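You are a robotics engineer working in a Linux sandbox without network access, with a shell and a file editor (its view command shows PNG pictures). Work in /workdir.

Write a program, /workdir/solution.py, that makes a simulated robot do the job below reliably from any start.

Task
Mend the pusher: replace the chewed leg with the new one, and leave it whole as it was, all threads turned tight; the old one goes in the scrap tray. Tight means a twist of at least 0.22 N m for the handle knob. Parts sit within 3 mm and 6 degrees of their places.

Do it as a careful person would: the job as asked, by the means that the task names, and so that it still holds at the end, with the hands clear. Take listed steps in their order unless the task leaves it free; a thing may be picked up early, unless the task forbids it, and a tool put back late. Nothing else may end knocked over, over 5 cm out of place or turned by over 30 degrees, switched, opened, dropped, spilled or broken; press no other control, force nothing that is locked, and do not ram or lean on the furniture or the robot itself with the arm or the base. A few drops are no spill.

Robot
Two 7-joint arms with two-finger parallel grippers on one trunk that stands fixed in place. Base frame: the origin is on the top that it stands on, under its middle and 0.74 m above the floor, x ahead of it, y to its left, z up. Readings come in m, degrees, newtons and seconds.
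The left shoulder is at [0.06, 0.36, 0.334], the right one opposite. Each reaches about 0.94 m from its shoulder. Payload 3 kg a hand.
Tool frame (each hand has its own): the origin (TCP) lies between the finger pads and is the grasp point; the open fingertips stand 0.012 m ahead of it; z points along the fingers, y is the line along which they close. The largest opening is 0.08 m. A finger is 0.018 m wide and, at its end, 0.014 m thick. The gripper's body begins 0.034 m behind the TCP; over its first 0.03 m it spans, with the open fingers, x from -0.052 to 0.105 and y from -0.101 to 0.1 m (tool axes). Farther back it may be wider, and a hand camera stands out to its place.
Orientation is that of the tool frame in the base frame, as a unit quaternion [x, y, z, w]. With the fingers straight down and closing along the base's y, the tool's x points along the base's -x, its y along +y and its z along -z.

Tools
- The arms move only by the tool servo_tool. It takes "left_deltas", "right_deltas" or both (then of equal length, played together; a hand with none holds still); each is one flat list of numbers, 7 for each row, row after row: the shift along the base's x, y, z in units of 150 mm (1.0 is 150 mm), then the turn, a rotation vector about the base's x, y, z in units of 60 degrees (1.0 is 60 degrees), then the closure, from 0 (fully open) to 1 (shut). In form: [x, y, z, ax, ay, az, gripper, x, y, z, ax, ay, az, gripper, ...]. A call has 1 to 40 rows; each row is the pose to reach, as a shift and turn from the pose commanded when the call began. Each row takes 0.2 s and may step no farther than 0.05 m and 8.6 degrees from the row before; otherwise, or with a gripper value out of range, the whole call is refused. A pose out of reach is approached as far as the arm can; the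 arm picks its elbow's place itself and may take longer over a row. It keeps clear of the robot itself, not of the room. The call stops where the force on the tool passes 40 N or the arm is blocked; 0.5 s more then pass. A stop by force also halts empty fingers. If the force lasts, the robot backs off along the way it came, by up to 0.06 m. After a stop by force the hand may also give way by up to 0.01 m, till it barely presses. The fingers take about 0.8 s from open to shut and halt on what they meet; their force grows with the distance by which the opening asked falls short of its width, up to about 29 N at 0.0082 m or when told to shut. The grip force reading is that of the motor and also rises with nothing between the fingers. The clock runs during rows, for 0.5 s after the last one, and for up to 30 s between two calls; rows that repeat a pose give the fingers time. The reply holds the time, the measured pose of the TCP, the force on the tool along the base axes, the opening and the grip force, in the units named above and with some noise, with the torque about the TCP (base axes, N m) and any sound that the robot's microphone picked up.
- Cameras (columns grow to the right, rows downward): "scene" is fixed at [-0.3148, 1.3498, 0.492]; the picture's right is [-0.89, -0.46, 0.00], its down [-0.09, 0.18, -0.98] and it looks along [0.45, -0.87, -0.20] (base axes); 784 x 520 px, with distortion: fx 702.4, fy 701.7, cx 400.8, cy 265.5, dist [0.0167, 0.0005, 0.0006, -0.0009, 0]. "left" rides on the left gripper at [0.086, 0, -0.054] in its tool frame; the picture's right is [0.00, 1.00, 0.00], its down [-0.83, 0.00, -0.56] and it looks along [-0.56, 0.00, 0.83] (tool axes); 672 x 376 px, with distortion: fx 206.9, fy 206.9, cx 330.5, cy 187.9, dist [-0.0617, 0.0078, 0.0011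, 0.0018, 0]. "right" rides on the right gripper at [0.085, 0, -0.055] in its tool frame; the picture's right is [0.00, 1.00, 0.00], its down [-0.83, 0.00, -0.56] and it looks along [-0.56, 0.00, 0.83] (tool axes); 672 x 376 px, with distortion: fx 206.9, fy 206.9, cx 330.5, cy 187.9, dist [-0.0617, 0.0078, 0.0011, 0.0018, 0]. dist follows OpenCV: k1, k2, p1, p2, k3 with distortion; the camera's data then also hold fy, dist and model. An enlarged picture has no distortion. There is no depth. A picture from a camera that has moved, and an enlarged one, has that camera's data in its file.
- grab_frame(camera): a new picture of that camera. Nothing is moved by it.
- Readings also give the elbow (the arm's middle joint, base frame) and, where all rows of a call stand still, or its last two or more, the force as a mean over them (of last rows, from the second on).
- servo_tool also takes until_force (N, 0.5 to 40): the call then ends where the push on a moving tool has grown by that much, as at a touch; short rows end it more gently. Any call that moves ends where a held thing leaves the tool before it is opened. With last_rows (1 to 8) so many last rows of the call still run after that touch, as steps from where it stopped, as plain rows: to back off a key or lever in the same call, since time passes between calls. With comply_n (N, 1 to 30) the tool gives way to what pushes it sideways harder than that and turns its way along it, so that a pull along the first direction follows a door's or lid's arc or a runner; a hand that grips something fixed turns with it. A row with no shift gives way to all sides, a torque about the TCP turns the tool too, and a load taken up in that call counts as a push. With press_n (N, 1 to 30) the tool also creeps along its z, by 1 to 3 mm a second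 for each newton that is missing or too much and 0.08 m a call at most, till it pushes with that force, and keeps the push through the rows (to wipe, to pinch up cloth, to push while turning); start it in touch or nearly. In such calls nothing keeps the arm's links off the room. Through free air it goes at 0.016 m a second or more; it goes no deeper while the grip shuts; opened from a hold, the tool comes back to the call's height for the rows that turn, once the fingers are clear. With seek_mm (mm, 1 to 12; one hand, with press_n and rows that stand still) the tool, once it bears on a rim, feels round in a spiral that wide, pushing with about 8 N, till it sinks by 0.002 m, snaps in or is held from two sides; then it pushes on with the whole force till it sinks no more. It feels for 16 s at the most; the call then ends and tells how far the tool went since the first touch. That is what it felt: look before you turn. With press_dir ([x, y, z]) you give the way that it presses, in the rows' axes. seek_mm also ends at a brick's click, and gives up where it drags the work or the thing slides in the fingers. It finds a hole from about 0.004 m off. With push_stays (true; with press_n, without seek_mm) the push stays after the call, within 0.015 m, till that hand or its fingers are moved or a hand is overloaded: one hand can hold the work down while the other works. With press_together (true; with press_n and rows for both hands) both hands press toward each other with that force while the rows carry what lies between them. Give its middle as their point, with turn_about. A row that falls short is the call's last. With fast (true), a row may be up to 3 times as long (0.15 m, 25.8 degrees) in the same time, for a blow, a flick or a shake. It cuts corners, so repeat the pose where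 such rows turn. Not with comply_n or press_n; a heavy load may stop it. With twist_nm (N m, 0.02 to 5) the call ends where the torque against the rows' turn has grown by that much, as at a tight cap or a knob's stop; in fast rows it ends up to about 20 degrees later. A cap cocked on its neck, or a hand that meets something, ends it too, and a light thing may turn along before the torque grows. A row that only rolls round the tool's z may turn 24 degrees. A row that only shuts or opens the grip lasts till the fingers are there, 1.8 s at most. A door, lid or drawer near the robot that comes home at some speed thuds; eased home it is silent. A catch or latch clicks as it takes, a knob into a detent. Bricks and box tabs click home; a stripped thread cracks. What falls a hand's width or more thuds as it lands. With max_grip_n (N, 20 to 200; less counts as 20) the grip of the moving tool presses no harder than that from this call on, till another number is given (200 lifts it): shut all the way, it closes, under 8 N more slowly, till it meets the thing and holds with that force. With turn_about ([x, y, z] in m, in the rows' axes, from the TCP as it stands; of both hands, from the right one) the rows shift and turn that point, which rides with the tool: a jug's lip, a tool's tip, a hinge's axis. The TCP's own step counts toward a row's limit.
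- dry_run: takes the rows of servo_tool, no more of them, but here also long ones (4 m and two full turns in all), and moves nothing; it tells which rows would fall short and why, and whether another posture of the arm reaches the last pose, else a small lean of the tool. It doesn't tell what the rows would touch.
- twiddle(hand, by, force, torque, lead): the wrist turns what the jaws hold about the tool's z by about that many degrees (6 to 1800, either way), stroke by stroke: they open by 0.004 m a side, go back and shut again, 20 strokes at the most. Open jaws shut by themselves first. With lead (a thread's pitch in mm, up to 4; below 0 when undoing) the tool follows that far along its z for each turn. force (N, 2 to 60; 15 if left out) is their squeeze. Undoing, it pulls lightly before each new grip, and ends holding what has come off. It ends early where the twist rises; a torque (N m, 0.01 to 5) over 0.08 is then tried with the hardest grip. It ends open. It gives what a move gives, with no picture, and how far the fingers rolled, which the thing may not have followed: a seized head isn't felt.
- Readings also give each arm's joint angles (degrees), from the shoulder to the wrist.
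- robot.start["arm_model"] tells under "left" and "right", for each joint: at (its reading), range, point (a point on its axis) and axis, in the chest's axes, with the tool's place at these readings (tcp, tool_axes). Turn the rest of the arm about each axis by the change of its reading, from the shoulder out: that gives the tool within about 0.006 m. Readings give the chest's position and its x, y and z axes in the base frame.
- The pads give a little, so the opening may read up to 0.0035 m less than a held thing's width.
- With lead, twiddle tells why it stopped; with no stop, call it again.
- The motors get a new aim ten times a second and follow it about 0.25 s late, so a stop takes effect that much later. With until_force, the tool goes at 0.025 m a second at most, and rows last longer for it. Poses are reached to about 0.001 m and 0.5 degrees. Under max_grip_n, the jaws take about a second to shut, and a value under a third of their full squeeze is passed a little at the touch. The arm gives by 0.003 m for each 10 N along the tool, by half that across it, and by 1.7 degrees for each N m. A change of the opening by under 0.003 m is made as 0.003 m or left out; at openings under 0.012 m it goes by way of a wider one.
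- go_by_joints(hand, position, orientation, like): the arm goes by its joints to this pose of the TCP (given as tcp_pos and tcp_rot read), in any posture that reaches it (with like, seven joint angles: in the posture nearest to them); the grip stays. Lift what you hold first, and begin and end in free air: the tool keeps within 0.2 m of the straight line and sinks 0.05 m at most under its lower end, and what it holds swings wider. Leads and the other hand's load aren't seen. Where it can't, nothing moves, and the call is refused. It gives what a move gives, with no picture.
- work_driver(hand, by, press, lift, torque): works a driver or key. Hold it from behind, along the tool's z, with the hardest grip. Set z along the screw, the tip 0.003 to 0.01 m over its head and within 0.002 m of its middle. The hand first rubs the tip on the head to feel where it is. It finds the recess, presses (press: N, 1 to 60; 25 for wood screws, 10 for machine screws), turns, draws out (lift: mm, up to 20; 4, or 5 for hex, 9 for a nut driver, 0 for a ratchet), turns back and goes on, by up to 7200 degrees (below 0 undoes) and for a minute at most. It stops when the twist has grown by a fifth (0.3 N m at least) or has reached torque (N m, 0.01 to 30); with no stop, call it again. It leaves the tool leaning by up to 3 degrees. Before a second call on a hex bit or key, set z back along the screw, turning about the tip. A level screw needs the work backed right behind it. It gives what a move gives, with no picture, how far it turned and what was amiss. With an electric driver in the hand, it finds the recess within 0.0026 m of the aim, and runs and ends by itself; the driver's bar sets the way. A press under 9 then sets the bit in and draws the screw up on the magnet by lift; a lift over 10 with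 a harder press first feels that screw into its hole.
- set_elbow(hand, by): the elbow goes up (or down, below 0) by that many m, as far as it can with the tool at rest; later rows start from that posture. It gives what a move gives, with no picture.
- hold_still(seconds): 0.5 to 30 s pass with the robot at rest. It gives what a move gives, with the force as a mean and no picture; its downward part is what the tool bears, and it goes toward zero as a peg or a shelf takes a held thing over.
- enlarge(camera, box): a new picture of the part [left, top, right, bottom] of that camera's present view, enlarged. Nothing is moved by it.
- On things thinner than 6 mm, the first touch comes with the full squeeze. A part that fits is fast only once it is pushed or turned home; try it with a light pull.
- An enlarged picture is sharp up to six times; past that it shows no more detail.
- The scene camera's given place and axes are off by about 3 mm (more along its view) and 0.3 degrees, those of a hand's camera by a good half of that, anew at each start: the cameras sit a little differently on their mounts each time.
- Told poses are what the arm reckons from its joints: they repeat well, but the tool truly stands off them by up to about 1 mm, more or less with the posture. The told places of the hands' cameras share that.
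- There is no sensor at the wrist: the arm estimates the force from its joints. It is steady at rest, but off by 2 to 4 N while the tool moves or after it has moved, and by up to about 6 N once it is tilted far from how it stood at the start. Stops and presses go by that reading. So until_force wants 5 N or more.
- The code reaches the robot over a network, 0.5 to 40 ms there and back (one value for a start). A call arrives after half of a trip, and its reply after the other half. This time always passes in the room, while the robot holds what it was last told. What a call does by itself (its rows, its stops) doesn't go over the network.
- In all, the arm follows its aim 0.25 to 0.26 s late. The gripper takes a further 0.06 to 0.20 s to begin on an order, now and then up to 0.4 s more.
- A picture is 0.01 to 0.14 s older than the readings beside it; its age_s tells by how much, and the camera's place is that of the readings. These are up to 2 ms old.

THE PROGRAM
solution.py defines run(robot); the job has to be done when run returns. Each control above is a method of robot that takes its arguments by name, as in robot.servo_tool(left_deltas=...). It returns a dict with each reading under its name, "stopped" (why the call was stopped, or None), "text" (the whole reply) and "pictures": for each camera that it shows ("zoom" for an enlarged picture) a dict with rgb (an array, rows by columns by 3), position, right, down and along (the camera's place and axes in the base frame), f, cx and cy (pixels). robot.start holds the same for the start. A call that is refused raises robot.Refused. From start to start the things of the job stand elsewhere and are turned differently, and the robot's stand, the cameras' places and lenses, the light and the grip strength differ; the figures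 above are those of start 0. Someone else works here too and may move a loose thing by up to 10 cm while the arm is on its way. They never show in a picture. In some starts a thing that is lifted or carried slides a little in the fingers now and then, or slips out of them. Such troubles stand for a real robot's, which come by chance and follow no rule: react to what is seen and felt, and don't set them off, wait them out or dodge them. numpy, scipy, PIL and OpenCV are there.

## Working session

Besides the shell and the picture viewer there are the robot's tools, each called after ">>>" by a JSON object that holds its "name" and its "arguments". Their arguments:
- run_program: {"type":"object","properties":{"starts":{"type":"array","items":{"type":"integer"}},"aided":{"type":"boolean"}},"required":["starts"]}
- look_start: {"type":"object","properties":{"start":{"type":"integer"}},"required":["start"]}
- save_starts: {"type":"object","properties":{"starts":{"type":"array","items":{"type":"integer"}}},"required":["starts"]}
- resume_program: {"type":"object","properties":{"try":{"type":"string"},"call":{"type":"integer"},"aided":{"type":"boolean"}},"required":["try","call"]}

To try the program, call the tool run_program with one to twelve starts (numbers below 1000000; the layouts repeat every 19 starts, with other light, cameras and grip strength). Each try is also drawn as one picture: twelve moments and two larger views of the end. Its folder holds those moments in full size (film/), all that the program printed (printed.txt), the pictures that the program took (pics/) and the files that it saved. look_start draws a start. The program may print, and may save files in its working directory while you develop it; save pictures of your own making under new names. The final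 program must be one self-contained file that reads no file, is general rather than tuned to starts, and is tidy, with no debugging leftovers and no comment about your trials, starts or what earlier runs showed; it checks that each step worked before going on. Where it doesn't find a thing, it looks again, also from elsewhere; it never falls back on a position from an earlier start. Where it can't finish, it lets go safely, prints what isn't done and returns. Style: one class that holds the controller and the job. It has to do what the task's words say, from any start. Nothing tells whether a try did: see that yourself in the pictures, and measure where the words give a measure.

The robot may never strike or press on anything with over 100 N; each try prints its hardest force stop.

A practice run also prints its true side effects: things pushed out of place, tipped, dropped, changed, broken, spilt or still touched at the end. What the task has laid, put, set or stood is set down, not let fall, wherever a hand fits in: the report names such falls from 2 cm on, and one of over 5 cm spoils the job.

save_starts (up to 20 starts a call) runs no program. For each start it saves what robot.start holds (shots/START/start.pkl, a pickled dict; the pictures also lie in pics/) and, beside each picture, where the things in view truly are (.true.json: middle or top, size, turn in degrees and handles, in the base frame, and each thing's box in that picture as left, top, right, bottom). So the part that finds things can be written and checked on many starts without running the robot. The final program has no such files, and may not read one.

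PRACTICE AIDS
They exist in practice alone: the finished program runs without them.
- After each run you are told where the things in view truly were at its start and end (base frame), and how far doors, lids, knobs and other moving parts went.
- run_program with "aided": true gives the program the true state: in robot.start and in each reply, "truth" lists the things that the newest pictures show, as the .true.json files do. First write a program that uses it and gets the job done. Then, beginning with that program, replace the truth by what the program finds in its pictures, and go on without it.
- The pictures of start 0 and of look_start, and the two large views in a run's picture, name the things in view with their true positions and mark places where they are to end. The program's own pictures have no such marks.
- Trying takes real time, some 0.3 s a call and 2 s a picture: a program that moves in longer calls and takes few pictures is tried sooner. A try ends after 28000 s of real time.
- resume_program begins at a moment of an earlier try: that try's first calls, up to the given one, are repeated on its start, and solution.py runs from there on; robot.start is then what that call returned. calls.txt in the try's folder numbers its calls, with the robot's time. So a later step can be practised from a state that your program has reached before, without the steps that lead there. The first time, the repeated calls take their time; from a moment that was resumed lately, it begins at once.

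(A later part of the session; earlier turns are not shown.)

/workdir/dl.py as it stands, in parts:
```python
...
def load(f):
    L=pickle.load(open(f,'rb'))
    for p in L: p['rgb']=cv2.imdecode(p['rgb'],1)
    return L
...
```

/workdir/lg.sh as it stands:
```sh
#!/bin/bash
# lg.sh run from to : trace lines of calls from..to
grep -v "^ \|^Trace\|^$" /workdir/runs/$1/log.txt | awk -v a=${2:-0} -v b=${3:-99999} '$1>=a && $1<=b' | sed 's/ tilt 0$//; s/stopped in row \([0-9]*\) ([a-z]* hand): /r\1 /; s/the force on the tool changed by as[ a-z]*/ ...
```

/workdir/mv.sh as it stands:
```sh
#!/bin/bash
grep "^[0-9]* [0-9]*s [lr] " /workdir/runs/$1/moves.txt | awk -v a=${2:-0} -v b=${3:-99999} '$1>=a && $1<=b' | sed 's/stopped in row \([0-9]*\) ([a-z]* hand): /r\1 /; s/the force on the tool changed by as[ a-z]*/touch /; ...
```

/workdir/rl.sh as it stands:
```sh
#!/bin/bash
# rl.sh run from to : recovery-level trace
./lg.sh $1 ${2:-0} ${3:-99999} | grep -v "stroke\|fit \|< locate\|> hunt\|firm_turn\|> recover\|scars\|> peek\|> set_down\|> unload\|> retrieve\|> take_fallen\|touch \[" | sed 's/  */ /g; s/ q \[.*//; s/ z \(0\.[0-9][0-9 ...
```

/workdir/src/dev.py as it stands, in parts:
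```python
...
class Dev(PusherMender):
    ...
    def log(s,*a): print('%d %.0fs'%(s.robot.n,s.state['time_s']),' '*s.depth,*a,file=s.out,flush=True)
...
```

>>> {"name": "run_program", "arguments": {"starts": [5,6,7,8,9,10,11,12,13,14], "aided": true}}

```text
start 5: the program ran to its end; ended at 1339 s after 873 calls; force stops 0; side effects: none; picture: runs/053_start5/film.png
truly, at the start (base frame, m): pusher sole middle [0.317, 0.103, 0.039], turned -161.0 degrees; leg middle [0.171, -0.181, 0.022], turned -176.0 degrees; riser middle [0.317, 0.103, 0.041], turned -161.0 degrees; pusher handle middle [0.317, 0.103, 0.092], turned -161.0 degrees; handle knob middle [0.409, 0.135, 0.076], turned -161.0 degrees; handle knob middle [0.224, 0.071, 0.076], turned -161.0 degrees; chewed leg middle [0.311, 0.12, 0.022], turned -161.0 degrees; scrap top [0.455, -0.17, 0.004], turned -90.0 degrees; clamp knob middle [0.45, 0.402, 0.013], turned -70.0 degrees; pusher leaflet middle [0.614, 0.093, 0.133], turned -89.0 degrees; clamp knob middle [0.45, 0.477, 0.013], turned -90.0 degrees; spacer middle [0.445, 0.545, 0.014], turned -90.0 degrees; feather middle [0.358, 0.418, 0.008], turned -90.0 degrees; scrap tray middle [0.455, -0.17, 0.015], turned -90.0 degrees; spacer middle [0.445, 0.605, 0.014], turned -90.0 degrees
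truly, at the end (base frame, m): pusher sole middle [0.318, 0.098, 0.039], turned -155.0 degrees; leg middle [0.311, 0.115, 0.022], turned -155.0 degrees; riser middle [0.318, 0.099, 0.041], turned -155.0 degrees; pusher handle middle [0.318, 0.099, 0.092], turned -155.0 degrees; handle knob middle [0.407, 0.141, 0.076], turned 56.0 degrees; handle knob middle [0.23, 0.055, 0.076], turned -83.0 degrees; chewed leg middle [0.458, -0.169, 0.026], turned -90.0 degrees; scrap top [0.455, -0.17, 0.004], turned -90.0 degrees
Trying to take the second knob off: the second knob slipped out of the fingers
Trying to fit the new leg: the new leg slipped out of the fingers
Trying to fit the handle: the handle slipped out of the fingers
Trying to fit the second knob: the second knob slipped out of the fingers
The pusher is mended.

start 6: the program ran to its end; ended at 1386 s after 902 calls; force stops 0; side effects: none; picture: runs/053_start6/film.png
truly, at the start (base frame, m): pusher sole middle [0.425, 0.211, 0.039], turned -120.0 degrees; leg middle [0.307, -0.243, 0.022], turned -87.0 degrees; leg middle [0.44, 0.203, 0.022], turned 60.0 degrees; riser middle [0.425, 0.211, 0.041], turned -120.0 degrees; pusher handle middle [0.425, 0.211, 0.092], turned -120.0 degrees; handle knob middle [0.473, 0.296, 0.076], turned -120.0 degrees; handle knob middle [0.376, 0.126, 0.076], turned -120.0 degrees; chewed leg middle [0.41, 0.22, 0.022], turned -120.0 degrees; scrap top [0.455, -0.12, 0.004], turned -90.0 degrees; pusher leaflet middle [0.624, 0.095, 0.133], turned -89.0 degrees; clamp knob middle [0.45, 0.452, 0.013], turned -70.0 degrees; clamp knob middle [0.45, 0.527, 0.013], turned -90.0 degrees; feather middle [0.358, 0.468, 0.008], turned -90.0 degrees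; feather middle [0.359, 0.516, 0.008], turned -93.0 degrees; scrap tray middle [0.455, -0.12, 0.015], turned -90.0 degrees; spacer middle [0.445, 0.595, 0.014], turned -90.0 degrees
truly, at the end (base frame, m): pusher sole middle [0.426, 0.216, 0.039], turned -112.0 degrees; leg middle [0.409, 0.223, 0.022], turned -112.0 degrees; riser middle [0.427, 0.216, 0.041], turned -112.0 degrees; pusher handle middle [0.426, 0.216, 0.092], turned -112.0 degrees; handle knob middle [0.462, 0.308, 0.076], turned 99.0 degrees; handle knob middle [0.391, 0.125, 0.076], turned 1.0 degrees; chewed leg middle [0.46, -0.122, 0.026], turned -90.0 degrees; scrap top [0.46, -0.123, 0.004], turned -91.0 degrees; feather middle [0.276, 0.657, 0.008], turned -93.0 degrees; feather middle [0.358, 0.655, 0.008], turned -88.0 degrees; feather middle [0.275, 0.609, 0.008], turned -90.0 degrees; feather middle [0.359, 0.609, 0.008], turned -92.0 degrees; spacer middle [0.445, 0.655, 0.014], turned -90.0 degrees
Trying to take the first knob off: the first knob slipped out of the fingers
Trying to take the second knob off: the second knob slipped out of the fingers
Trying to take the handle off: the handle slipped out of the fingers
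Trying to take the riser off: the riser slipped out of the fingers
Trying to fit the riser: the fingers landed on the riser
Trying to fit the handle: the handle slipped out of the fingers
The pusher is mended.

start 7: the program ran to its end; ended at 1183 s after 812 calls; force stops 0; side effects: none; picture: runs/053_start7/film.png
truly, at the start (base frame, m): pusher sole middle [0.243, -0.064, 0.039], turned -124.0 degrees; leg middle [0.368, -0.287, 0.022], turned -142.0 degrees; leg middle [0.257, -0.074, 0.022], turned 56.0 degrees; riser middle [0.243, -0.064, 0.041], turned -124.0 degrees; pusher handle middle [0.243, -0.064, 0.092], turned -124.0 degrees; handle knob middle [0.297, 0.016, 0.076], turned -124.0 degrees; handle knob middle [0.187, -0.145, 0.076], turned -124.0 degrees; chewed leg middle [0.228, -0.054, 0.022], turned -124.0 degrees; scrap top [0.452, -0.008, 0.004], turned 88.0 degrees; pusher leaflet middle [0.624, 0.04, 0.133], turned -89.0 degrees; scrap tray middle [0.452, -0.008, 0.015], turned 88.0 degrees
truly, at the end (base frame, m): pusher sole middle [0.252, -0.072, 0.039], turned -126.0 degrees; leg middle [0.237, -0.062, 0.022], turned -126.0 degrees; leg middle [0.267, -0.083, 0.022], turned 54.0 degrees; riser middle [0.252, -0.072, 0.041], turned -126.0 degrees; pusher handle middle [0.252, -0.072, 0.092], turned -126.0 degrees; handle knob middle [0.309, 0.008, 0.076], turned 121.0 degrees; handle knob middle [0.196, -0.152, 0.076], turned 16.0 degrees; chewed leg middle [0.451, -0.009, 0.026], turned -91.0 degrees; scrap top [0.452, -0.008, 0.004], turned 88.0 degrees; feather middle [0.276, 0.607, 0.008], turned -93.0 degrees; feather middle [0.358, 0.605, 0.008], turned -88.0 degrees
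Trying to take the second knob off: the second knob slipped out of the fingers
Trying to fit the new leg: the new leg slipped out of the fingers
Trying to fit the riser: the riser slipped out of the fingers
Trying to fit the second knob: the second knob slipped out of the fingers
The pusher is mended.

start 8: the program ran to its end; ended at 1510 s after 945 calls; force stops 1, the hardest at 40 N; side effects: none; picture: runs/053_start8/film.png
truly, at the start (base frame, m): pusher sole middle [0.336, 0.096, 0.039], turned -52.0 degrees; leg middle [0.275, -0.233, 0.022], turned -96.0 degrees; leg middle [0.35, 0.107, 0.022], turned 128.0 degrees; riser middle [0.336, 0.096, 0.041], turned -52.0 degrees; pusher handle middle [0.336, 0.096, 0.092], turned -52.0 degrees; handle knob middle [0.275, 0.172, 0.076], turned -52.0 degrees; handle knob middle [0.397, 0.019, 0.076], turned -52.0 degrees; chewed leg middle [0.322, 0.085, 0.022], turned -52.0 degrees; scrap top [0.405, -0.22, 0.004], turned -90.0 degrees; pusher leaflet middle [0.566, 0.002, 0.133], turned -88.0 degrees; clamp knob middle [0.4, 0.352, 0.013], turned -70.0 degrees; clamp knob middle [0.4, 0.427, 0.013], turned -90.0 degrees; scrap tray middle [0.405, -0.22, 0.015], turned -90.0 degrees; feather middle [0.308, 0.368, 0.008], turned -90.0 degrees; spacer middle [0.395, 0.495, 0.014], turned -90.0 degrees; feather middle [0.309, 0.416, 0.008], turned -93.0 degrees
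truly, at the end (base frame, m): pusher sole middle [0.347, 0.105, 0.039], turned -53.0 degrees; leg middle [0.333, 0.094, 0.022], turned -53.0 degrees; leg middle [0.361, 0.116, 0.022], turned 127.0 degrees; riser middle [0.347, 0.106, 0.041], turned -53.0 degrees; pusher handle middle [0.347, 0.105, 0.092], turned -53.0 degrees; handle knob middle [0.287, 0.183, 0.076], turned -168.0 degrees; handle knob middle [0.406, 0.027, 0.076], turned 172.0 degrees; chewed leg middle [0.408, -0.22, 0.026], turned -90.0 degrees; scrap top [0.405, -0.22, 0.004], turned -90.0 degrees; feather board leaflet middle [0.594, 0.72, 0.133], turned -90.0 degrees
Trying to put the old leg in the scrap tray: the old leg slipped out of the fingers
Trying to fit the new leg: the new leg slipped out of the fingers
Trying to fit the handle: the handle slipped out of the fingers
Trying to fit the second knob: the second knob slipped out of the fingers
Trying to fit the first knob: the first knob is out of sight
The pusher is mended.

start 9: the program ran to its end; ended at 3371 s after 2031 calls; force stops 3, the hardest at 46 N; side effects: fb knob tipped; pb scrap was pushed out of place; fb knob was pushed out of place; picture: runs/053_start9/film.png
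truly, at the start (base frame, m): pusher sole middle [0.13, -0.163, 0.039], turned -68.0 degrees; leg middle [0.274, -0.21, 0.022], turned 101.0 degrees; leg middle [0.147, -0.157, 0.022], turned 112.0 degrees; riser middle [0.13, -0.163, 0.041], turned -68.0 degrees; pusher handle middle [0.13, -0.163, 0.092], turned -68.0 degrees; chewed leg middle [0.114, -0.17, 0.022], turned -68.0 degrees; pusher leaflet middle [0.534, 0.1, 0.133], turned -90.0 degrees; scrap tray middle [0.282, 0.029, 0.015], turned 172.0 degrees
truly, at the end (base frame, m): pusher sole middle [0.284, -0.051, 0.039], turned -1.0 degrees; leg middle [0.259, 0.046, 0.022], turned 0.0 degrees; leg middle [0.284, -0.034, 0.022], turned 179.0 degrees; riser middle [0.3, 0.12, 0.013], turned 179.0 degrees; pusher handle middle [0.457, -0.286, 0.038], turned -7.0 degrees; handle knob middle [0.367, -0.21, 0.015], turned -33.0 degrees; handle knob middle [0.454, -0.211, 0.013], turned -75.0 degrees; chewed leg middle [0.443, -0.144, 0.026], turned 168.0 degrees; scrap top [0.442, -0.142, 0.004], turned -12.0 degrees; feather board leaflet middle [0.543, 0.82, 0.133], turned -90.0 degrees; spacer middle [0.345, 0.655, 0.014], turned -90.0 degrees; feather middle [0.258, 0.655, 0.008], turned -88.0 degrees; feather middle [0.176, 0.657, 0.008], turned -93.0 degrees; feather middle [0.259, 0.609, 0.008], turned -92.0 degrees; spacer middle [0.345, 0.595, 0.014], turned -90.0 degrees; feather middle [0.175, 0.609, 0.008], turned -90.0 degrees
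Trying to take the first knob off: the first knob slipped out of the fingers
Trying to take the first knob off: the right hand was stopped: stopped in row 8 (right hand): the arm was blocked (hand on something outside); the commanded pose is now the measured one
Trying to take the riser off: the riser slipped out of the fingers
Trying to take the riser off: the riser can't be stood up
Trying to take the riser off: the riser can't be stood up
Trying to take the riser off: the right hand was stopped: stopped in row 13 (right hand): the force on the tool passed its limit at 40 N (the readings are from after the stop); the commanded pose is now the measured one
Trying to take the riser off: the right hand was stopped: stopped in row 11 (right hand): the force on the tool passed its limit at 46 N (the readings are from after the stop); the commanded pose is now the measured one
Trying to put the old leg in the scrap tray: the old leg slipped out of the fingers
Trying to put the old leg in the scrap tray: the tray is out of sight
Trying to put the old leg in the scrap tray: the old leg did not come to stand
Trying to fit the new leg: the new leg slipped out of the fingers
Trying to fit the new leg: the new leg does not go in
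Trying to fit the new leg: the new leg does not go in
Trying to fit the new leg: the new leg does not go in
Trying to fit the new leg: the new leg does not go in
Trying to fit the new leg: the new leg does not go in
Trying to fit the new leg: the new leg does not go in
Trying to fit the new leg: the new leg does not go in
Not done: fit the new leg, fit the riser, fit the handle, fit the second knob, fit the first knob, put the pusher back in its place

start 10: the program ran to its end; ended at 1765 s after 1058 calls; force stops 5, the hardest at 40 N; side effects: none; picture: runs/053_start10/film.png
truly, at the start (base frame, m): pusher sole middle [0.227, 0.073, 0.039], turned -117.0 degrees; leg middle [0.193, -0.094, 0.022], turned 173.0 degrees; leg middle [0.243, 0.065, 0.022], turned 63.0 degrees; riser middle [0.227, 0.073, 0.041], turned -117.0 degrees; pusher handle middle [0.227, 0.073, 0.092], turned -117.0 degrees; handle knob middle [0.272, 0.16, 0.076], turned -117.0 degrees; handle knob middle [0.182, -0.015, 0.076], turned -117.0 degrees; chewed leg middle [0.212, 0.081, 0.022], turned -117.0 degrees; scrap top [0.301, -0.27, 0.004], turned -166.0 degrees; pusher leaflet middle [0.562, 0.125, 0.133], turned -94.0 degrees; scrap tray middle [0.301, -0.27, 0.015], turned -166.0 degrees; clamp knob middle [0.45, 0.402, 0.013], turned -70.0 degrees; clamp knob middle [0.45, 0.477, 0.013], turned -90.0 degrees; feather middle [0.358, 0.418, 0.008], turned -90.0 degrees; feather middle [0.359, 0.466, 0.008], turned -93.0 degrees
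truly, at the end (base frame, m): pusher sole middle [0.244, 0.063, 0.039], turned -115.0 degrees; leg middle [0.227, 0.071, 0.022], turned -115.0 degrees; leg middle [0.26, 0.056, 0.022], turned 65.0 degrees; riser middle [0.244, 0.063, 0.041], turned -115.0 degrees; pusher handle middle [0.245, 0.063, 0.092], turned -115.0 degrees; handle knob middle [0.284, 0.153, 0.076], turned 138.0 degrees; handle knob middle [0.202, -0.026, 0.076], turned -166.0 degrees; chewed leg middle [0.304, -0.28, 0.026], turned 9.0 degrees; scrap top [0.303, -0.28, 0.004], turned -171.0 degrees; feather middle [0.276, 0.607, 0.008], turned -93.0 degrees; feather middle [0.358, 0.605, 0.008], turned -88.0 degrees
Trying to take the first knob off: the first knob slipped out of the fingers
Trying to take the second knob off: the second knob slipped out of the fingers
Trying to take the second knob off: the second knob can't be stood up
Trying to put the old leg in the scrap tray: the old leg slipped out of the fingers
Trying to put the old leg in the scrap tray: the old leg is not seen in the tray
Trying to fit the new leg: the new leg slipped out of the fingers
Trying to fit the new leg: the left hand was stopped: stopped in row 4 (left hand): the held thing left the tool; the commanded pose is now the measured one
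Trying to fit the handle: the handle slipped out of the fingers
Trying to fit the handle: the handle slipped out of the fingers
The pusher is mended.

start 11: the program ran to its end; ended at 1593 s after 957 calls; force stops 2, the hardest at 40 N; side effects: none; picture: runs/053_start11/film.png
truly, at the start (base frame, m): pusher sole middle [0.217, 0.07, 0.039], turned -164.0 degrees; leg middle [0.23, -0.182, 0.022], turned -37.0 degrees; leg middle [0.222, 0.053, 0.022], turned 16.0 degrees; riser middle [0.217, 0.07, 0.041], turned -164.0 degrees; pusher handle middle [0.217, 0.07, 0.092], turned -164.0 degrees; handle knob middle [0.311, 0.096, 0.076], turned -164.0 degrees; handle knob middle [0.122, 0.043, 0.076], turned -164.0 degrees; chewed leg middle [0.213, 0.087, 0.022], turned -164.0 degrees; scrap top [0.405, -0.17, 0.004], turned -90.0 degrees; clamp knob middle [0.4, 0.402, 0.013], turned -70.0 degrees; clamp knob middle [0.4, 0.477, 0.013], turned -90.0 degrees; pusher leaflet middle [0.568, 0.023, 0.133], turned -92.0 degrees; spacer middle [0.395, 0.545, 0.014], turned -90.0 degrees; feather middle [0.308, 0.418, 0.008], turned -90.0 degrees; feather middle [0.309, 0.466, 0.008], turned -93.0 degrees; spacer middle [0.395, 0.605, 0.014], turned -90.0 degrees
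truly, at the end (base frame, m): pusher sole middle [0.338, 0.07, 0.039], turned -129.0 degrees; leg middle [0.324, 0.081, 0.022], turned -129.0 degrees; leg middle [0.352, 0.058, 0.022], turned 51.0 degrees; riser middle [0.337, 0.069, 0.041], turned -129.0 degrees; pusher handle middle [0.337, 0.069, 0.092], turned -129.0 degrees; handle knob middle [0.359, 0.019, 0.013], turned 84.0 degrees; handle knob middle [0.276, -0.007, 0.076], turned -104.0 degrees; chewed leg middle [0.408, -0.168, 0.026], turned -91.0 degrees; scrap top [0.405, -0.17, 0.004], turned -90.0 degrees; feather middle [0.308, 0.605, 0.008], turned -88.0 degrees; feather middle [0.226, 0.607, 0.008], turned -93.0 degrees; feather board leaflet middle [0.594, 0.77, 0.133], turned -90.0 degrees; spacer middle [0.395, 0.605, 0.014], turned -90.0 degrees
Trying to take the first knob off: the first knob slipped out of the fingers
Trying to take the handle off: the handle slipped out of the fingers
Trying to fit the new leg: the new leg slipped out of the fingers
Trying to fit the handle: the handle slipped out of the fingers
Trying to fit the second knob: the second knob slipped out of the fingers
Trying to fit the second knob: the second knob can't be stood up
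Trying to fit the first knob: the first knob slipped out of the fingers
Trying to fit the first knob: the first knob slipped out of the fingers
Trying to fit the first knob: no hand reaches the first knob
Trying to fit the first knob: no hand reaches the first knob
Trying to fit the first knob: no hand reaches the first knob
Trying to fit the first knob: no hand reaches the first knob
Trying to fit the first knob: no hand reaches the first knob
Trying to fit the first knob: no hand reaches the first knob
Not done: fit the first knob, put the pusher back in its place

start 12: the program ran to its end; ended at 1300 s after 772 calls; force stops 0; side effects: none; picture: runs/053_start12/film.png
truly, at the start (base frame, m): pusher sole middle [0.253, 0.115, 0.039], turned -150.0 degrees; leg middle [0.283, -0.266, 0.022], turned 170.0 degrees; leg middle [0.262, 0.1, 0.022], turned 30.0 degrees; riser middle [0.253, 0.115, 0.041], turned -150.0 degrees; pusher handle middle [0.253, 0.115, 0.092], turned -150.0 degrees; handle knob middle [0.337, 0.164, 0.076], turned -150.0 degrees; handle knob middle [0.168, 0.066, 0.076], turned -150.0 degrees; chewed leg middle [0.244, 0.131, 0.022], turned -150.0 degrees; scrap top [0.271, -0.133, 0.004], turned 4.0 degrees; pusher leaflet middle [0.545, -0.018, 0.133], turned -89.0 degrees; clamp knob middle [0.4, 0.427, 0.013], turned -90.0 degrees; spacer middle [0.395, 0.495, 0.014], turned -90.0 degrees; spacer middle [0.395, 0.555, 0.014], turned -90.0 degrees; clamp knob middle [0.4, 0.352, 0.013], turned -70.0 degrees; feather middle [0.308, 0.461, 0.008], turned -89.0 degrees; feather middle [0.309, 0.509, 0.008], turned -92.0 degrees
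truly, at the end (base frame, m): pusher sole middle [0.254, 0.116, 0.039], turned -147.0 degrees; leg middle [0.244, 0.131, 0.022], turned -147.0 degrees; leg middle [0.263, 0.101, 0.022], turned 33.0 degrees; riser middle [0.253, 0.117, 0.041], turned -147.0 degrees; pusher handle middle [0.254, 0.117, 0.092], turned -147.0 degrees; handle knob middle [0.293, 0.064, 0.013], turned 43.0 degrees; handle knob middle [0.422, -0.065, 0.016], turned -108.0 degrees; chewed leg middle [0.271, -0.132, 0.026], turned -177.0 degrees; scrap top [0.271, -0.133, 0.004], turned 4.0 degrees; feather board leaflet middle [0.594, 0.72, 0.133], turned -90.0 degrees
Trying to take the second knob off: the second knob slipped out of the fingers
Trying to take the riser off: the riser slipped out of the fingers
Trying to fit the new leg: the new leg slipped out of the fingers
Trying to fit the new leg: the fingers landed on the new leg
Trying to fit the new leg: the new leg is out of sight
Trying to fit the riser: the riser slipped out of the fingers
Trying to fit the second knob: the second knob is not where it was
Trying to fit the second knob: no hand reaches the second knob
Trying to fit the second knob: no hand reaches the second knob
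Trying to fit the second knob: no hand reaches the second knob
Trying to fit the second knob: no hand reaches the second knob
Trying to fit the second knob: no hand reaches the second knob
Trying to fit the second knob: no hand reaches the second knob
Trying to fit the second knob: no hand reaches the second knob
Not done: fit the second knob, fit the first knob, put the pusher back in its place

start 13: the program ran to its end; ended at 702 s after 423 calls; force stops 0; side effects: none; picture: runs/053_start13/film.png
truly, at the start (base frame, m): pusher sole middle [0.363, 0.052, 0.039], turned -132.0 degrees; leg middle [0.129, -0.098, 0.022], turned 168.0 degrees; leg middle [0.377, 0.04, 0.022], turned 48.0 degrees; riser middle [0.363, 0.052, 0.041], turned -132.0 degrees; pusher handle middle [0.363, 0.052, 0.092], turned -132.0 degrees; handle knob middle [0.429, 0.124, 0.076], turned -132.0 degrees; handle knob middle [0.297, -0.022, 0.076], turned -132.0 degrees; chewed leg middle [0.35, 0.063, 0.022], turned -132.0 degrees; scrap top [0.32, -0.352, 0.004], turned 94.0 degrees; pusher leaflet middle [0.58, 0.022, 0.133], turned -90.0 degrees; scrap tray middle [0.32, -0.352, 0.015], turned 94.0 degrees; clamp knob middle [0.4, 0.352, 0.013], turned -70.0 degrees; clamp knob middle [0.4, 0.427, 0.013], turned -90.0 degrees
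truly, at the end (base frame, m): pusher sole middle [0.363, 0.051, 0.039], turned -129.0 degrees; leg middle [0.129, -0.098, 0.022], turned 168.0 degrees; leg middle [0.376, 0.04, 0.022], turned 51.0 degrees; riser middle [0.362, 0.052, 0.041], turned -129.0 degrees; pusher handle middle [0.362, 0.051, 0.092], turned -129.0 degrees; handle knob middle [0.4, -0.06, 0.013], turned 151.0 degrees; chewed leg middle [0.349, 0.062, 0.022], turned -129.0 degrees; scrap top [0.32, -0.352, 0.004], turned 94.0 degrees; feather board leaflet middle [0.594, 0.72, 0.133], turned -90.0 degrees
Trying to take the second knob off: the second knob slipped out of the fingers
Trying to take the second knob off: the second knob is nowhere to be seen
Trying to take the second knob off: the second knob is nowhere to be seen
Trying to take the second knob off: the second knob is nowhere to be seen
Trying to take the second knob off: the second knob is nowhere to be seen
Trying to take the second knob off: the second knob is nowhere to be seen
Trying to take the second knob off: the second knob is nowhere to be seen
Trying to take the second knob off: the second knob is nowhere to be seen
Not done: take the second knob off, take the handle off, take the riser off, put the old leg in the scrap tray, fit the new leg, fit the riser, fit the handle, fit the second knob, fit the first knob, put the pusher back in its place

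start 14: the program ran to its end; ended at 1882 s after 1156 calls; force stops 3, the hardest at 40 N; side effects: none; picture: runs/053_start14/film.png
truly, at the start (base frame, m): pusher sole middle [0.291, 0.143, 0.039], turned -45.0 degrees; leg middle [0.304, 0.155, 0.022], turned 135.0 degrees; riser middle [0.291, 0.143, 0.041], turned -45.0 degrees; pusher handle middle [0.291, 0.143, 0.092], turned -45.0 degrees; handle knob middle [0.222, 0.211, 0.076], turned -45.0 degrees; handle knob middle [0.362, 0.073, 0.076], turned -45.0 degrees; chewed leg middle [0.279, 0.13, 0.022], turned -45.0 degrees; clamp knob middle [0.4, 0.452, 0.013], turned -70.0 degrees; pusher leaflet middle [0.577, 0.134, 0.133], turned -90.0 degrees; clamp knob middle [0.4, 0.527, 0.013], turned -90.0 degrees; spacer middle [0.395, 0.595, 0.014], turned -90.0 degrees; scrap tray middle [0.405, -0.12, 0.015], turned -90.0 degrees; spacer middle [0.395, 0.655, 0.014], turned -90.0 degrees
truly, at the end (base frame, m): pusher sole middle [0.291, 0.143, 0.039], turned -44.0 degrees; leg middle [0.279, 0.13, 0.022], turned -44.0 degrees; leg middle [0.303, 0.155, 0.022], turned 136.0 degrees; riser middle [0.292, 0.143, 0.041], turned -44.0 degrees; pusher handle middle [0.291, 0.143, 0.092], turned -44.0 degrees; handle knob middle [0.221, 0.211, 0.076], turned 3.0 degrees; handle knob middle [0.361, 0.074, 0.076], turned -100.0 degrees; chewed leg middle [0.402, -0.12, 0.026], turned -88.0 degrees; scrap top [0.402, -0.12, 0.004], turned -88.0 degrees
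Trying to take the first knob off: the first knob slipped out of the fingers
Trying to take the second knob off: the second knob slipped out of the fingers
Trying to take the riser off: the riser slipped out of the fingers
Trying to fit the new leg: the new leg slipped out of the fingers
Trying to fit the new leg: the fingers missed the new leg
Trying to fit the riser: the riser slipped out of the fingers
Trying to fit the riser: the riser can't be stood up
The pusher is mended.
```

```bash
cd /workdir && for s in 11 12 13; do echo "== $s"; n=$(grep "SETBACK" runs/053_start$s/log.txt | tail -8 | head -1 | cut -d' ' -f1); W=120 ./rl.sh 053_start$s $((n-12)) 9999 | head -32; done
```

```text
== 11
847 1360s < choose first knob sole left cost 1.9 goal [0.401 0.145] 92
847 1360s > pick first knob l
853 1370s < close_in first knob None gap 0.0334 38.3 z0.025
856 1371s < choose first knob sole left cost 0.9 goal [0.401 0.145] 90
856 1371s > insert first knob l
858 1375s DROP first knob z 75
859 1375s SETBACK the first knob slipped out of the fingers
871 1387s located first knob True at [-13. 92. 13.] yaw -15 tilt 5 err -0.2 2.0 -0.5 1.0
871 1387s < settled first knob 0.0
879 1412s < close_in first knob None gap 0.0335 37.8 z0.018
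882 1414s < choose first knob right cost 1.9 goal [ 0.3 -0.1] 156
884 1414s stop: r6 the held thing left the tool; the comma [ 0.3527 -0.0617 0.0742] F [1.5, 0.7, 0.8] Tz 0.05
884 1416s SETBACK the first knob slipped out of the fingers
896 1431s located first knob True at [27. 48. 14.] yaw -74 tilt 176 err 0.9 0.5 -0.9 0.8 tilt 180
896 1431s < settled first knob 0.0
896 1431s > drag first knob r
896 1431s SETBACK no hand reaches the first knob
908 1461s located first knob True at [27. 48. 14.] yaw -74 tilt 178 err -1.2 -0.2 -0.4 0.6 tilt 180
908 1461s < settled first knob 0.0
908 1461s > drag first knob l
908 1461s SETBACK no hand reaches the first knob
918 1486s located first knob True at [27. 48. 14.] yaw -146 tilt 178 err -0.7 0.7 -0.6 0.8 tilt 180
918 1486s < settled first knob 0.0
918 1486s > drag first knob l
918 1486s SETBACK no hand reaches the first knob
930 1517s located first knob True at [27. 48. 14.] yaw -146 tilt 178 err 0.8 -1.0 -1.0 1.0 tilt 180
930 1517s < settled first knob 0.0
930 1517s > drag first knob r
930 1517s SETBACK no hand reaches the first knob
941 1544s located first knob True at [27. 48. 14.] yaw -74 tilt 178 err 1.3 0.4 -1.5 0.5 tilt 180
941 1544s < settled first knob 0.0
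941 1544s > drag first knob r
== 12
750 1273s tipping -0.0/-0.1/0.2
752 1274s tipping -0.1/-0.0/0.2
752 1274s < find_studs handle 1.0
754 1277s < lower 0.0002 gap 0.0218 36.9 z0.120
757 1279s > assemble second knob r
758 1279s < choose second knob sole right cost 1.5 goal [0.171 0.064] -65
758 1279s > pick second knob r
761 1286s SETBACK the second knob is not where it was
763 1289s > assemble second knob r
763 1289s < choose second knob sole None
763 1289s < choose second knob None
763 1289s SETBACK no hand reaches the second knob
764 1290s > assemble second knob r
764 1290s < choose second knob sole None
764 1290s < choose second knob None
764 1290s SETBACK no hand reaches the second knob
765 1291s > assemble second knob r
765 1291s < choose second knob sole None
765 1291s < choose second knob None
765 1291s SETBACK no hand reaches the second knob
766 1292s > assemble second knob r
766 1292s < choose second knob sole None
766 1292s < choose second knob None
766 1292s SETBACK no hand reaches the second knob
767 1292s > assemble second knob r
767 1292s < choose second knob sole None
767 1292s < choose second knob None
767 1292s SETBACK no hand reaches the second knob
768 1293s > assemble second knob r
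768 1293s < choose second knob sole None
768 1293s < choose second knob None
768 1293s SETBACK no hand reaches the second knob
== 13
247 364s < choose second knob right cost 0.9 goal [0.24 0.12] -92
249 366s DROP second knob z 89
250 367s SETBACK the second knob slipped out of the fingers
263 383s located second knob False at [104. -55. 13.] yaw 41 tilt 0 err -70.2 -144.6 -0.5 -23.4
263 383s > overview r
276 404s located second knob False at [104. -55. 13.] yaw 41 tilt 0 err -70.2 -144.6 -0.5 -23.4
276 404s SETBACK the second knob is nowhere to be seen
288 436s located second knob False at [105. -57. 13.] yaw 41 tilt 0 err -70.2 -144.6 -0.5 -23.4
288 436s > overview l
301 458s located second knob False at [105. -57. 13.] yaw 41 tilt 0 err -70.2 -144.6 -0.5 -23.4
301 458s SETBACK the second knob is nowhere to be seen
311 475s located second knob False at [105. -57. 13.] yaw 41 tilt 0 err -70.2 -144.6 -0.5 -23.4
311 475s > overview l
324 496s located second knob False at [105. -57. 13.] yaw 41 tilt 0 err -70.2 -144.6 -0.5 -23.4
324 496s SETBACK the second knob is nowhere to be seen
334 515s located second knob False at [104. -57. 12.] yaw 41 tilt 0 err -70.2 -144.6 -0.5 -23.4
334 515s > overview l
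347 536s located second knob False at [104. -57. 12.] yaw 41 tilt 0 err -70.2 -144.6 -0.5 -23.4
347 536s SETBACK the second knob is nowhere to be seen
359 567s located second knob False at [104. -55. 13.] yaw 41 tilt 0 err -70.2 -144.6 -0.5 -23.4
359 567s > overview r
372 589s located second knob False at [104. -55. 13.] yaw 41 tilt 0 err -70.2 -144.6 -0.5 -23.4
372 589s SETBACK the second knob is nowhere to be seen
382 608s located second knob False at [105. -55. 13.] yaw 41 tilt 0 err -70.2 -144.6 -0.5 -23.4
382 608s > overview r
395 630s located second knob False at [105. -55. 13.] yaw 41 tilt 0 err -70.2 -144.6 -0.5 -23.4
395 630s SETBACK the second knob is nowhere to be seen
407 663s located second knob False at [104. -57. 13.] yaw 41 tilt 0 err -70.2 -144.6 -0.5 -23.4
407 663s > overview l
420 686s located second knob False at [104. -57. 13.] yaw 41 tilt 0 err -70.2 -144.6 -0.5 -23.4
420 686s SETBACK the second knob is nowhere to be seen
423 702s end cpu 136
```

```bash
cd /workdir && ./lg.sh 053_start12 758 763; grep -n "second knob" runs/053_start12/log.txt | grep "located\|DROP\|choose" | head; python - <<'EOF'
import pickle,cv2,numpy as np
S=pickle.load(open('runs/053_start12/log.pkl','rb'))
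last=None
for s in S:
    k=[(tuple(t['centre']),t.get('tilt')) for t in s['truth'] if t['name']=='handle knob' and t['centre'][0]>0.33 and t['centre'][1]<0.0]
    if k and k!=last and s['call']>280: print(s['call'],k); last=k
a=cv2.imdecode([s for s in S if s['call']>=761][0]['rgb'],1)[...,::-1]
S=pickle.load(open('runs/053_start13/log.pkl','rb'))
for s in S:
    if 245<s['call']<302: print(s['call'],[(t['centre'],t.get('tilt')) for t in s['truth'] if t['name']=='handle knob'])
b=[cv2.imdecode(s['rgb'],1)[...,::-1] for s in S if 250<s['call']<277]
cv2.imwrite('tmp/s.png',np.vstack([np.hstack([a,b[0]]),np.hstack([b[3],b[5]])]))
EOF
```

```text
758 1279s   < choose second knob sole right cost 1.5 goal [0.171 0.064] -65
758 1279s   > pick second knob r
761 1286s    fit second knob/None n3 sup 0.28 d -0.4 -0.6 0.3 | 0.0 0.0 6.8 err -0.0 3.3 -3.4 19.7 tilt 90
761 1286s    fit second knob/None n9 sup 0.87 d -40.9 137.2 0.5 | 0.0 0.0 -29.5 err -105.0 102.7 -3.3 -16.6 tilt 90
761 1286s   SETBACK the second knob is not where it was
761 1286s  > recover  r
763 1289s  > assemble second knob r
763 1289s   < choose second knob sole None
763 1289s   < choose second knob None
763 1289s   SETBACK no hand reaches the second knob
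763 1289s  > recover  r
170:249 369s   < choose second knob right cost 0.6 goal [ 0.3  -0.02] -111
172:251 372s    DROP second knob z 8
181:264 388s      located second knob True at [ 32. 131.  13.] yaw -108 tilt 2 err -0.1 -0.2 1.2 0.2 tilt 0
187:274 408s     < choose second knob right cost 0.2 goal [ 0.3  -0.02] -166
196:289 431s      located second knob True at [ 33. 140.  13.] yaw 54 tilt 1 err -1.1 0.5 0.6 -0.2 tilt 0
492:758 1279s   < choose second knob sole right cost 1.5 goal [0.171 0.064] -65
499:763 1289s   < choose second knob sole None
500:763 1289s   < choose second knob None
504:764 1290s   < choose second knob sole None
505:764 1290s   < choose second knob None
519 [((0.364, -0.017, 0.013), 0)]
651 [((0.422, -0.065, 0.016), 90)]
246 [([0.4, -0.06, 0.013], 0), ([0.301, -0.024, 0.104], 1)]
257 [([0.4, -0.06, 0.013], 0), ([-0.058, 0.096, 0.016], 90)]
260 [([0.4, -0.06, 0.013], 0), ([-0.058, 0.096, 0.016], 90)]
263 [([0.4, -0.06, 0.013], 0), ([-0.058, 0.096, 0.016], 90)]
267 [([0.4, -0.06, 0.013], 0), ([-0.058, 0.096, 0.016], 90)]
270 [([0.4, -0.06, 0.013], 0), ([-0.058, 0.096, 0.016], 90)]
273 [([0.4, -0.06, 0.013], 0), ([-0.058, 0.096, 0.016], 90)]
276 [([0.4, -0.06, 0.013], 0), ([-0.058, 0.096, 0.016], 90)]
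282 [([0.4, -0.06, 0.013], 0), ([-0.058, 0.096, 0.016], 90)]
285 [([0.4, -0.06, 0.013], 0), ([-0.058, 0.096, 0.016], 90)]
288 [([0.4, -0.06, 0.013], 0), ([-0.058, 0.096, 0.016], 90)]
292 [([0.4, -0.06, 0.013], 0), ([-0.058, 0.096, 0.016], 90)]
295 [([0.4, -0.06, 0.013], 0), ([-0.058, 0.096, 0.016], 90)]
298 [([0.4, -0.06, 0.013], 0), ([-0.058, 0.096, 0.016], 90)]
301 [([0.4, -0.06, 0.013], 0), ([-0.058, 0.096, 0.016], 90)]
```

View /workdir/tmp/s.png

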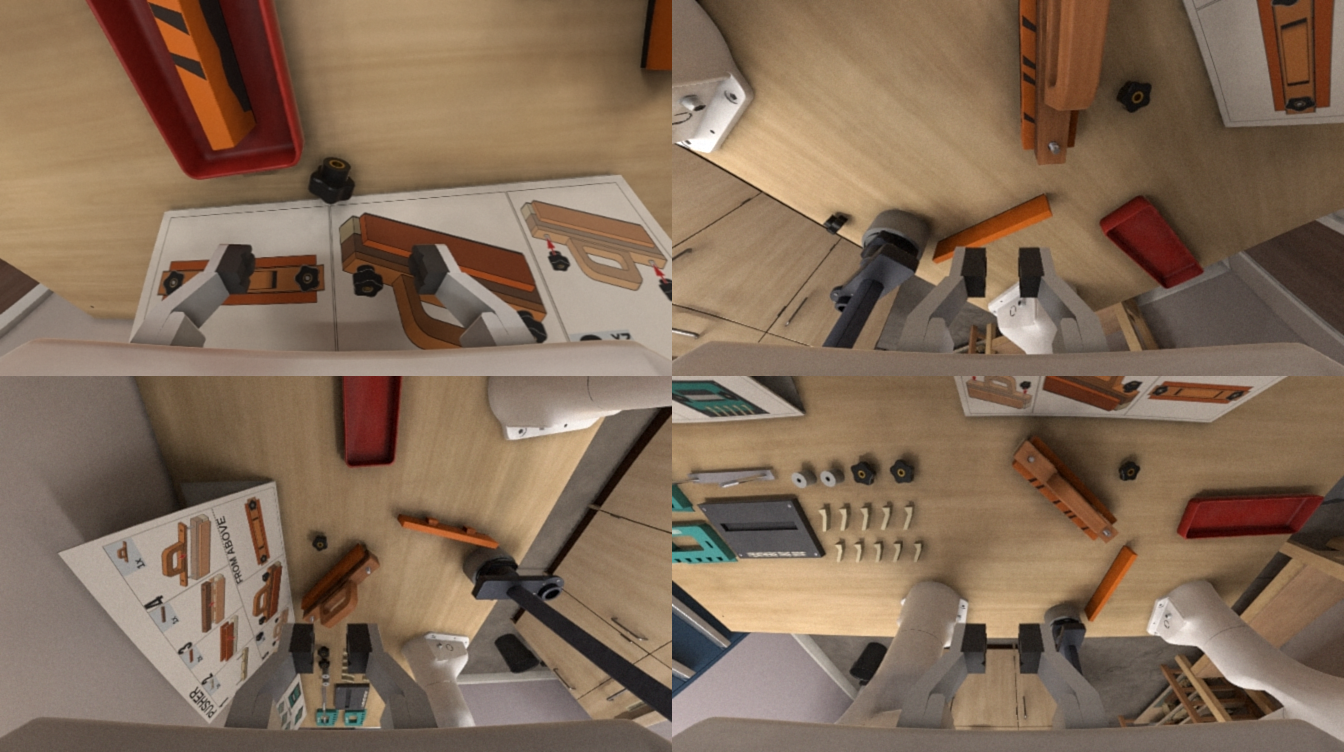

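```bash
cd /workdir && n=$(grep "SETBACK the new leg slipped" runs/053_start9/log.txt | head -1 | cut -d' ' -f1); W=140 ./lg.sh 053_start9 $((n-14)) 9999 | grep -v "stop:\|> " | head -42 | sed 's/  */ /g; s/ q \[.*//'
```

```text
1372 2692s fit old leg/tray n1 sup 0.86 d 0.1 1.0 0.1 | 0.0 -0.0 -0.3 err -0.0 -0.2 -0.4 -0.2
1373 2692s < choose new leg sole left cost 1.6 goal [ 0.283 -0.073] -1
1377 2697s fit new leg/None n2 sup 0.82 d -0.4 -0.5 1.0 | 0.0 0.0 -0.2 err 0.8 0.2 -0.3 -0.8
1380 2702s < close_in new leg None gap 0.0124 38.6 z 0.0437
1382 2703s fit new leg/left n1 sup 0.73 d -0.0 0.1 -0.6 | 0.1 -0.3 -0.2 err 1.4 -0.3 -0.9 0.0
1383 2703s < choose new leg sole left cost 0.4 goal [ 0.283 -0.073] -1
1385 2706s DROP new leg z 47
1386 2707s SETBACK the new leg slipped out of the fingers
1398 2721s fit sole/None n1 sup 0.84 d 0.5 -0.8 -0.4 | -0.0 0.0 0.0 err -0.1 -0.0 -0.8 0.1
1398 2721s fit riser/None n1 sup 0.95 d -0.6 -0.4 -0.7 | 0.0 0.0 0.2 err -1.4 -0.0 -0.2 -0.1
1398 2721s fit handle/None n1 sup 0.88 d 0.1 -1.3 -0.6 | 0.0 0.1 0.1 err -1.2 -0.9 -0.6 -0.2
1398 2721s fit first knob/None n3 sup 0.85 d -0.8 0.6 0.1 | -0.0 -0.0 -1.1 err 0.2 1.8 -0.5 -1.2
1398 2721s fit second knob/None n3 sup 0.87 d -0.3 0.7 -0.1 | -0.0 0.0 -2.7 err 0.6 1.9 -0.5 -4.2
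1398 2721s fit tray/None n1 sup 0.51 d -0.6 -0.4 -0.2 | 0.0 0.1 -0.1 err 1.0 -1.0 -0.2 -1.0
1398 2721s located new leg True at [ -20. -128. 22.] yaw 78 tilt 0 err -0.2 0.7 -0.5 -0.0
1398 2721s < locate new leg 1.0
1398 2721s < settled new leg 0.0
1404 2741s < close_in new leg None gap 0.0127 39.3 z 0.0256
1407 2744s < choose new leg left cost 1.8 goal [0.28 0.04] 2
1411 2752s < lower 0.0007 gap 0.0127 38.6 z 0.0257
1422 2764s fit sole/None n1 sup 0.87 d -1.1 0.3 0.0 | 0.0 0.0 -0.0 err -1.1 0.3 -0.8 0.0
1422 2764s fit riser/None n1 sup 0.85 d 0.8 0.3 0.7 | -0.0 -0.0 -0.2 err -0.6 0.3 0.5 -0.3
1422 2764s fit tray/None n1 sup 0.70 d 0.2 -1.4 -0.5 | 0.1 0.0 0.0 err 1.2 -2.4 -0.7 -1.0
1422 2764s located new leg True at [-5. 96. 22.] yaw 3 tilt 0 err -0.3 0.7 -0.5 -0.2
1422 2764s < locate new leg 1.0
1422 2764s < settled new leg 1.0
1423 2764s < choose new leg sole left cost 1.7 goal [ 0.282 -0.073] -1
1427 2783s fit new leg/None n2 sup 0.85 d -0.0 -0.5 0.2 | 0.0 0.0 0.0 err -0.3 0.2 -0.3 -0.2
1430 2788s < close_in new leg None gap 0.0124 39.3 z 0.0444
1432 2788s fit new leg/left n1 sup 0.73 d 0.3 0.4 -1.0 | 0.1 0.5 -0.2 err 0.1 0.6 -0.7 -0.3
1433 2788s < choose new leg sole left cost 0.4 goal [ 0.282 -0.073] -1
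1436 2792s fit new leg/left n1 sup 0.73 d 0.2 0.0 -0.0 | -0.0 -0.5 0.0 err -0.0 -0.1 0.0 -0.7
1436 2792s fit sole/None n1 sup 0.65 d 1.0 -0.3 0.4 | 0.0 0.0 0.0 err -0.1 -0.0 -0.4 0.0
1440 2797s < lower 0.0298 gap 0.0124 38.5 z 0.0743
1444 2799s fit new leg/left n1 sup 0.68 d 0.1 0.1 -0.2 | 0.0 -0.2 -0.0 err -0.4 0.3 -0.8 -0.0 tilt 1
1444 2799s fit sole/None n1 sup 0.69 d 0.0 -0.0 -0.1 | -0.0 0.0 0.0 err -0.1 -0.1 -0.5 0.0
1448 2804s < lower 0.0302 gap 0.0124 39.4 z 0.0748
1452 2806s fit new leg/left n1 sup 0.68 d -0.0 -0.3 -0.0 | 0.0 0.1 -0.1 err 0.4 -0.3 -0.8 0.0 tilt 1
1452 2806s fit sole/None n1 sup 0.64 d -0.1 -0.1 0.1 | -0.0 0.0 -0.0 err -0.2 -0.2 -0.4 0.0
1456 2811s < lower 0.0298 gap 0.0124 39.4 z 0.0745
1460 2814s fit new leg/left n1 sup 0.68 d 0.4 0.3 0.2 | -0.0 -0.2 0.0 err 0.1 -0.3 -0.1 0.1
1460 2814s fit sole/None n1 sup 0.62 d -0.0 0.0 0.1 | -0.0 -0.0 -0.0 err -0.2 -0.1 -0.3 -0.0
```

```bash
cd /workdir && W=200 ./mv.sh 053_start9 1437 1440; python - <<'EOF'
import pickle,cv2,numpy as np
S=pickle.load(open('runs/053_start9/log.pkl','rb'))
g=lambda c:[s for s in S if s['call']>=c][0]
print([(t['name'],t['centre'],t['yaw'],t.get('tilt')) for t in g(1436)['truth'] if 'leg' in t['name'] or 'sole' in t['name']])
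print(np.round(g(1436)['tool'],3))
cv2.imwrite('tmp/s.png',np.hstack([cv2.imdecode(g(c)['rgb'],1)[...,::-1] for c in (1422,1436)]))
EOF
```

```text
1437 2792s l n1 0.8s to [ 0.305 -0.0767 0.0795] -0.8 err [ 0.3 -0.1 -0.3] [-0.3 0. -0.2] gap 0.0124 F [-4.2, -0.8, 2.4] Tz 0.18 q [ 46 20 13 137 -11 24 -112] {} 
1438 2794s l n4 1.4s to [ 0.305 -0.0767 0.0675] -0.8 err [-0. 0.8 -6.8] [-0.3 0.3 0.1] gap 0.0124 F [-1.0, -1.3, 3.1] Tz 0.22 q [ 46 21 13 137 -12 23 -112] {'until_force': 7} r4 touch ; the commanded 
1439 2796s l n6 1.8s to [ 0.3051 -0.0727 0.0753] -0.8 err [-0.1 -1. 0.5] [ 0.3 -0.1 0.1] gap 0.0124 F [-2.9, -1.6, 1.6] Tz 0.11 q [ 46 20 13 137 -12 24 -112] {} 
1440 2797s l n7 1.1s to [ 0.3051 -0.0727 0.0505] -0.8 err [ 0.3 -0.4 -23.8] [0.4 0. 0.1] gap 0.0124 F [-2.1, 0.8, 2.7] Tz 0.12 q [ 46 20 13 137 -12 24 -112] {'until_force': 7} r3 touch ; the commanded
[('pusher sole', [0.284, -0.051, 0.039], -1.0, 0), ('leg', [0.283, -0.071, 0.061], 0.0, 0), ('leg', [0.284, -0.034, 0.022], 179.0, 0), ('chewed leg', [0.441, -0.144, 0.026], 168.0, 0)]
[[ 1.    -0.01   0.008  0.304]
 [-0.01  -1.    -0.002 -0.077]
 [ 0.008  0.002 -1.     0.084]
 [ 0.     0.     0.     1.   ]]
```

View /workdir/tmp/s.png

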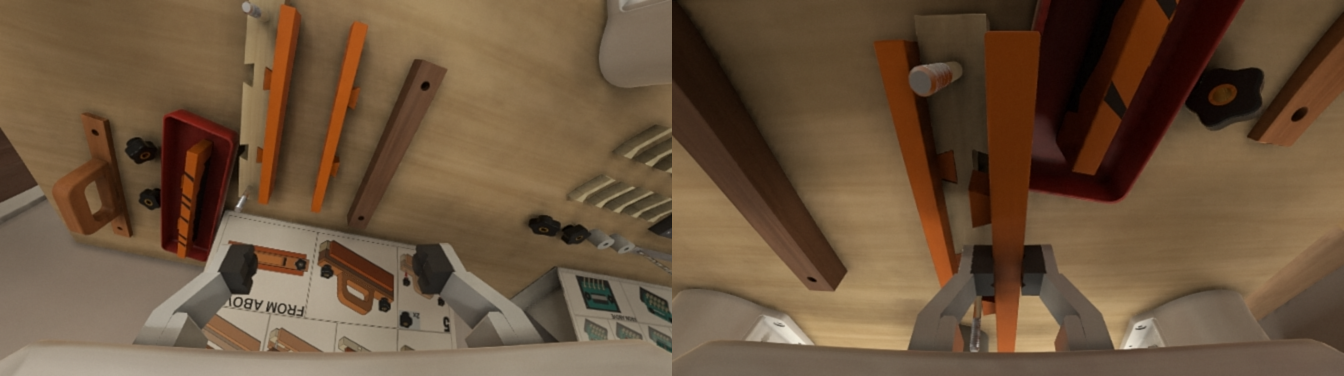

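```bash
cd /workdir && n=$(grep "DROP riser" runs/053_start9/log.txt | head -1 | cut -d' ' -f1); W=110 ./rl.sh 053_start9 $n 9999 | grep -v "settled\|stop:" | head -30; echo; n=$(grep "DROP riser" runs/053_start14/log.txt | tail -1 | cut -d' ' -f1); W=110 ./rl.sh 053_start14 $n 9999 | grep -v "settled\|stop:" | head -34
```

```text
416 705s DROP riser z 78
417 706s SETBACK the riser slipped out of the fingers
429 719s located riser True at [-6. 82. 20.] yaw 0 tilt 89 err -0.1 0.5 1.0 0.1 tilt 90
429 719s > drag riser r
445 748s located riser True at [-20. 81. 19.] yaw 0 tilt 91 err -0.4 -0.0 1.0 0.1 tilt 90
445 748s > drag riser r
461 777s located riser True at [-22. 96. 22.] yaw -1 tilt 90 err -0.3 2.3 0.3 0.3 tilt 90
461 777s > drag riser r
477 805s located riser True at [-16. 111. 20.] yaw -1 tilt 91 err -0.0 -0.5 0.4 -0.2 tilt 90
477 805s > drag riser r
493 833s located riser True at [-21. 97. 21.] yaw -2 tilt 90 err -0.6 1.4 0.9 0.5 tilt 90
493 833s > drag riser r
509 863s located riser True at [-17. 124. 22.] yaw -3 tilt 88 err 0.0 2.8 0.4 -0.2 tilt 90
515 882s < close_in riser None gap 0.0288 39.6 z0.021
518 886s < choose riser right cost 3.4 goal [0.34 0.2 ] -127
522 895s < lower 0.0055 gap 0.0288 38.6 z0.021
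533 911s located riser True at [ 21. 274. 17.] yaw -122 tilt 90 err 0.8 -2.5 -2.4 0.7 tilt 90
539 929s < close_in riser None gap 0.0286 39.5 z0.017
541 932s > hand_over riser r
556 967s < choose riser right cost 3.3 goal [0.34 0.2 ] -122
560 976s < lower 0.0019 gap 0.0286 38.8 z0.017
562 978s SETBACK the riser can't be stood up
573 993s located riser True at [ 20. 271. 17.] yaw -117 tilt 90 err 1.2 -2.2 -2.3 1.2 tilt 90
579 1011s < close_in riser None gap 0.0286 39.2 z0.017
581 1014s > hand_over riser r
596 1050s < choose riser right cost 3.3 goal [0.34 0.2 ] -121
600 1058s < lower 0.0021 gap 0.0286 39.0 z0.018
611 1074s located riser True at [ 21. 273. 17.] yaw -117 tilt 90 err 0.5 -2.2 -2.4 0.6 tilt 90
617 1091s < close_in riser None gap 0.0286 39.0 z0.018
619 1094s > hand_over riser r

639 1082s DROP riser z 63
640 1083s SETBACK the riser slipped out of the fingers
652 1098s located riser True at [186. 217. 13.] yaw 15 tilt 0 err 0.1 -0.8 -0.5 0.5 tilt 180
661 1118s located riser True at [186. 218. 14.] yaw 15 tilt 0 err -0.0 -1.0 -0.2 0.6 tilt 180
661 1118s > drag riser r
677 1146s located riser True at [192. 219. 14.] yaw 15 tilt 0 err -0.8 -0.6 -0.2 0.7 tilt 180
677 1146s > drag riser r
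693 1174s located riser True at [195. 221. 14.] yaw 15 tilt 0 
693 1174s > drag riser r
709 1203s located riser True at [189. 220. 14.] yaw 15 tilt 0 err -0.6 -0.9 -0.4 -0.0 tilt 180
709 1203s > drag riser r
726 1233s located riser True at [195. 222. 13.] yaw 15 tilt 0 
726 1233s > drag riser r
743 1262s located riser True at [208. 225. 14.] yaw 15 tilt 0 err -0.2 -0.8 -0.3 0.0 tilt 180
743 1262s > drag riser r
759 1291s located riser True at [216. 227. 14.] yaw 15 tilt 0 
759 1291s > drag riser r
766 1313s SETBACK the riser can't be stood up
781 1338s located riser True at [264. 240. 13.] yaw 15 tilt 0 err -1.1 0.6 -0.7 -0.3 tilt 180
789 1358s < close_in riser None gap 0.0299 44.0 z0.016
792 1361s < choose riser right cost 3.0 goal [ 0.5 -0.22] -101
796 1367s < lower -0.0004 gap 0.0299 44.2 z0.016
810 1391s located riser True at [276. 266. 14.] yaw 0 tilt 0 
810 1391s > assemble riser l
813 1402s < choose riser sole right cost 6.5 goal [0.289 0.101] -100
813 1402s > pick riser r
819 1411s < close_in riser None gap 0.0297 44.0 z0.028
822 1413s < choose riser sole right cost 0.1 goal [0.289 0.101] -100
822 1413s > insert riser r
833 1431s tipping 0.9/-1.0/0.0
835 1432s tipping 0.0/-0.3/0.7
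837 1433s tipping 0.0/-0.3/0.7
837 1433s < find_studs riser 1.0
839 1438s < lower 0.0 gap 0.0297 43.7 z0.057
```

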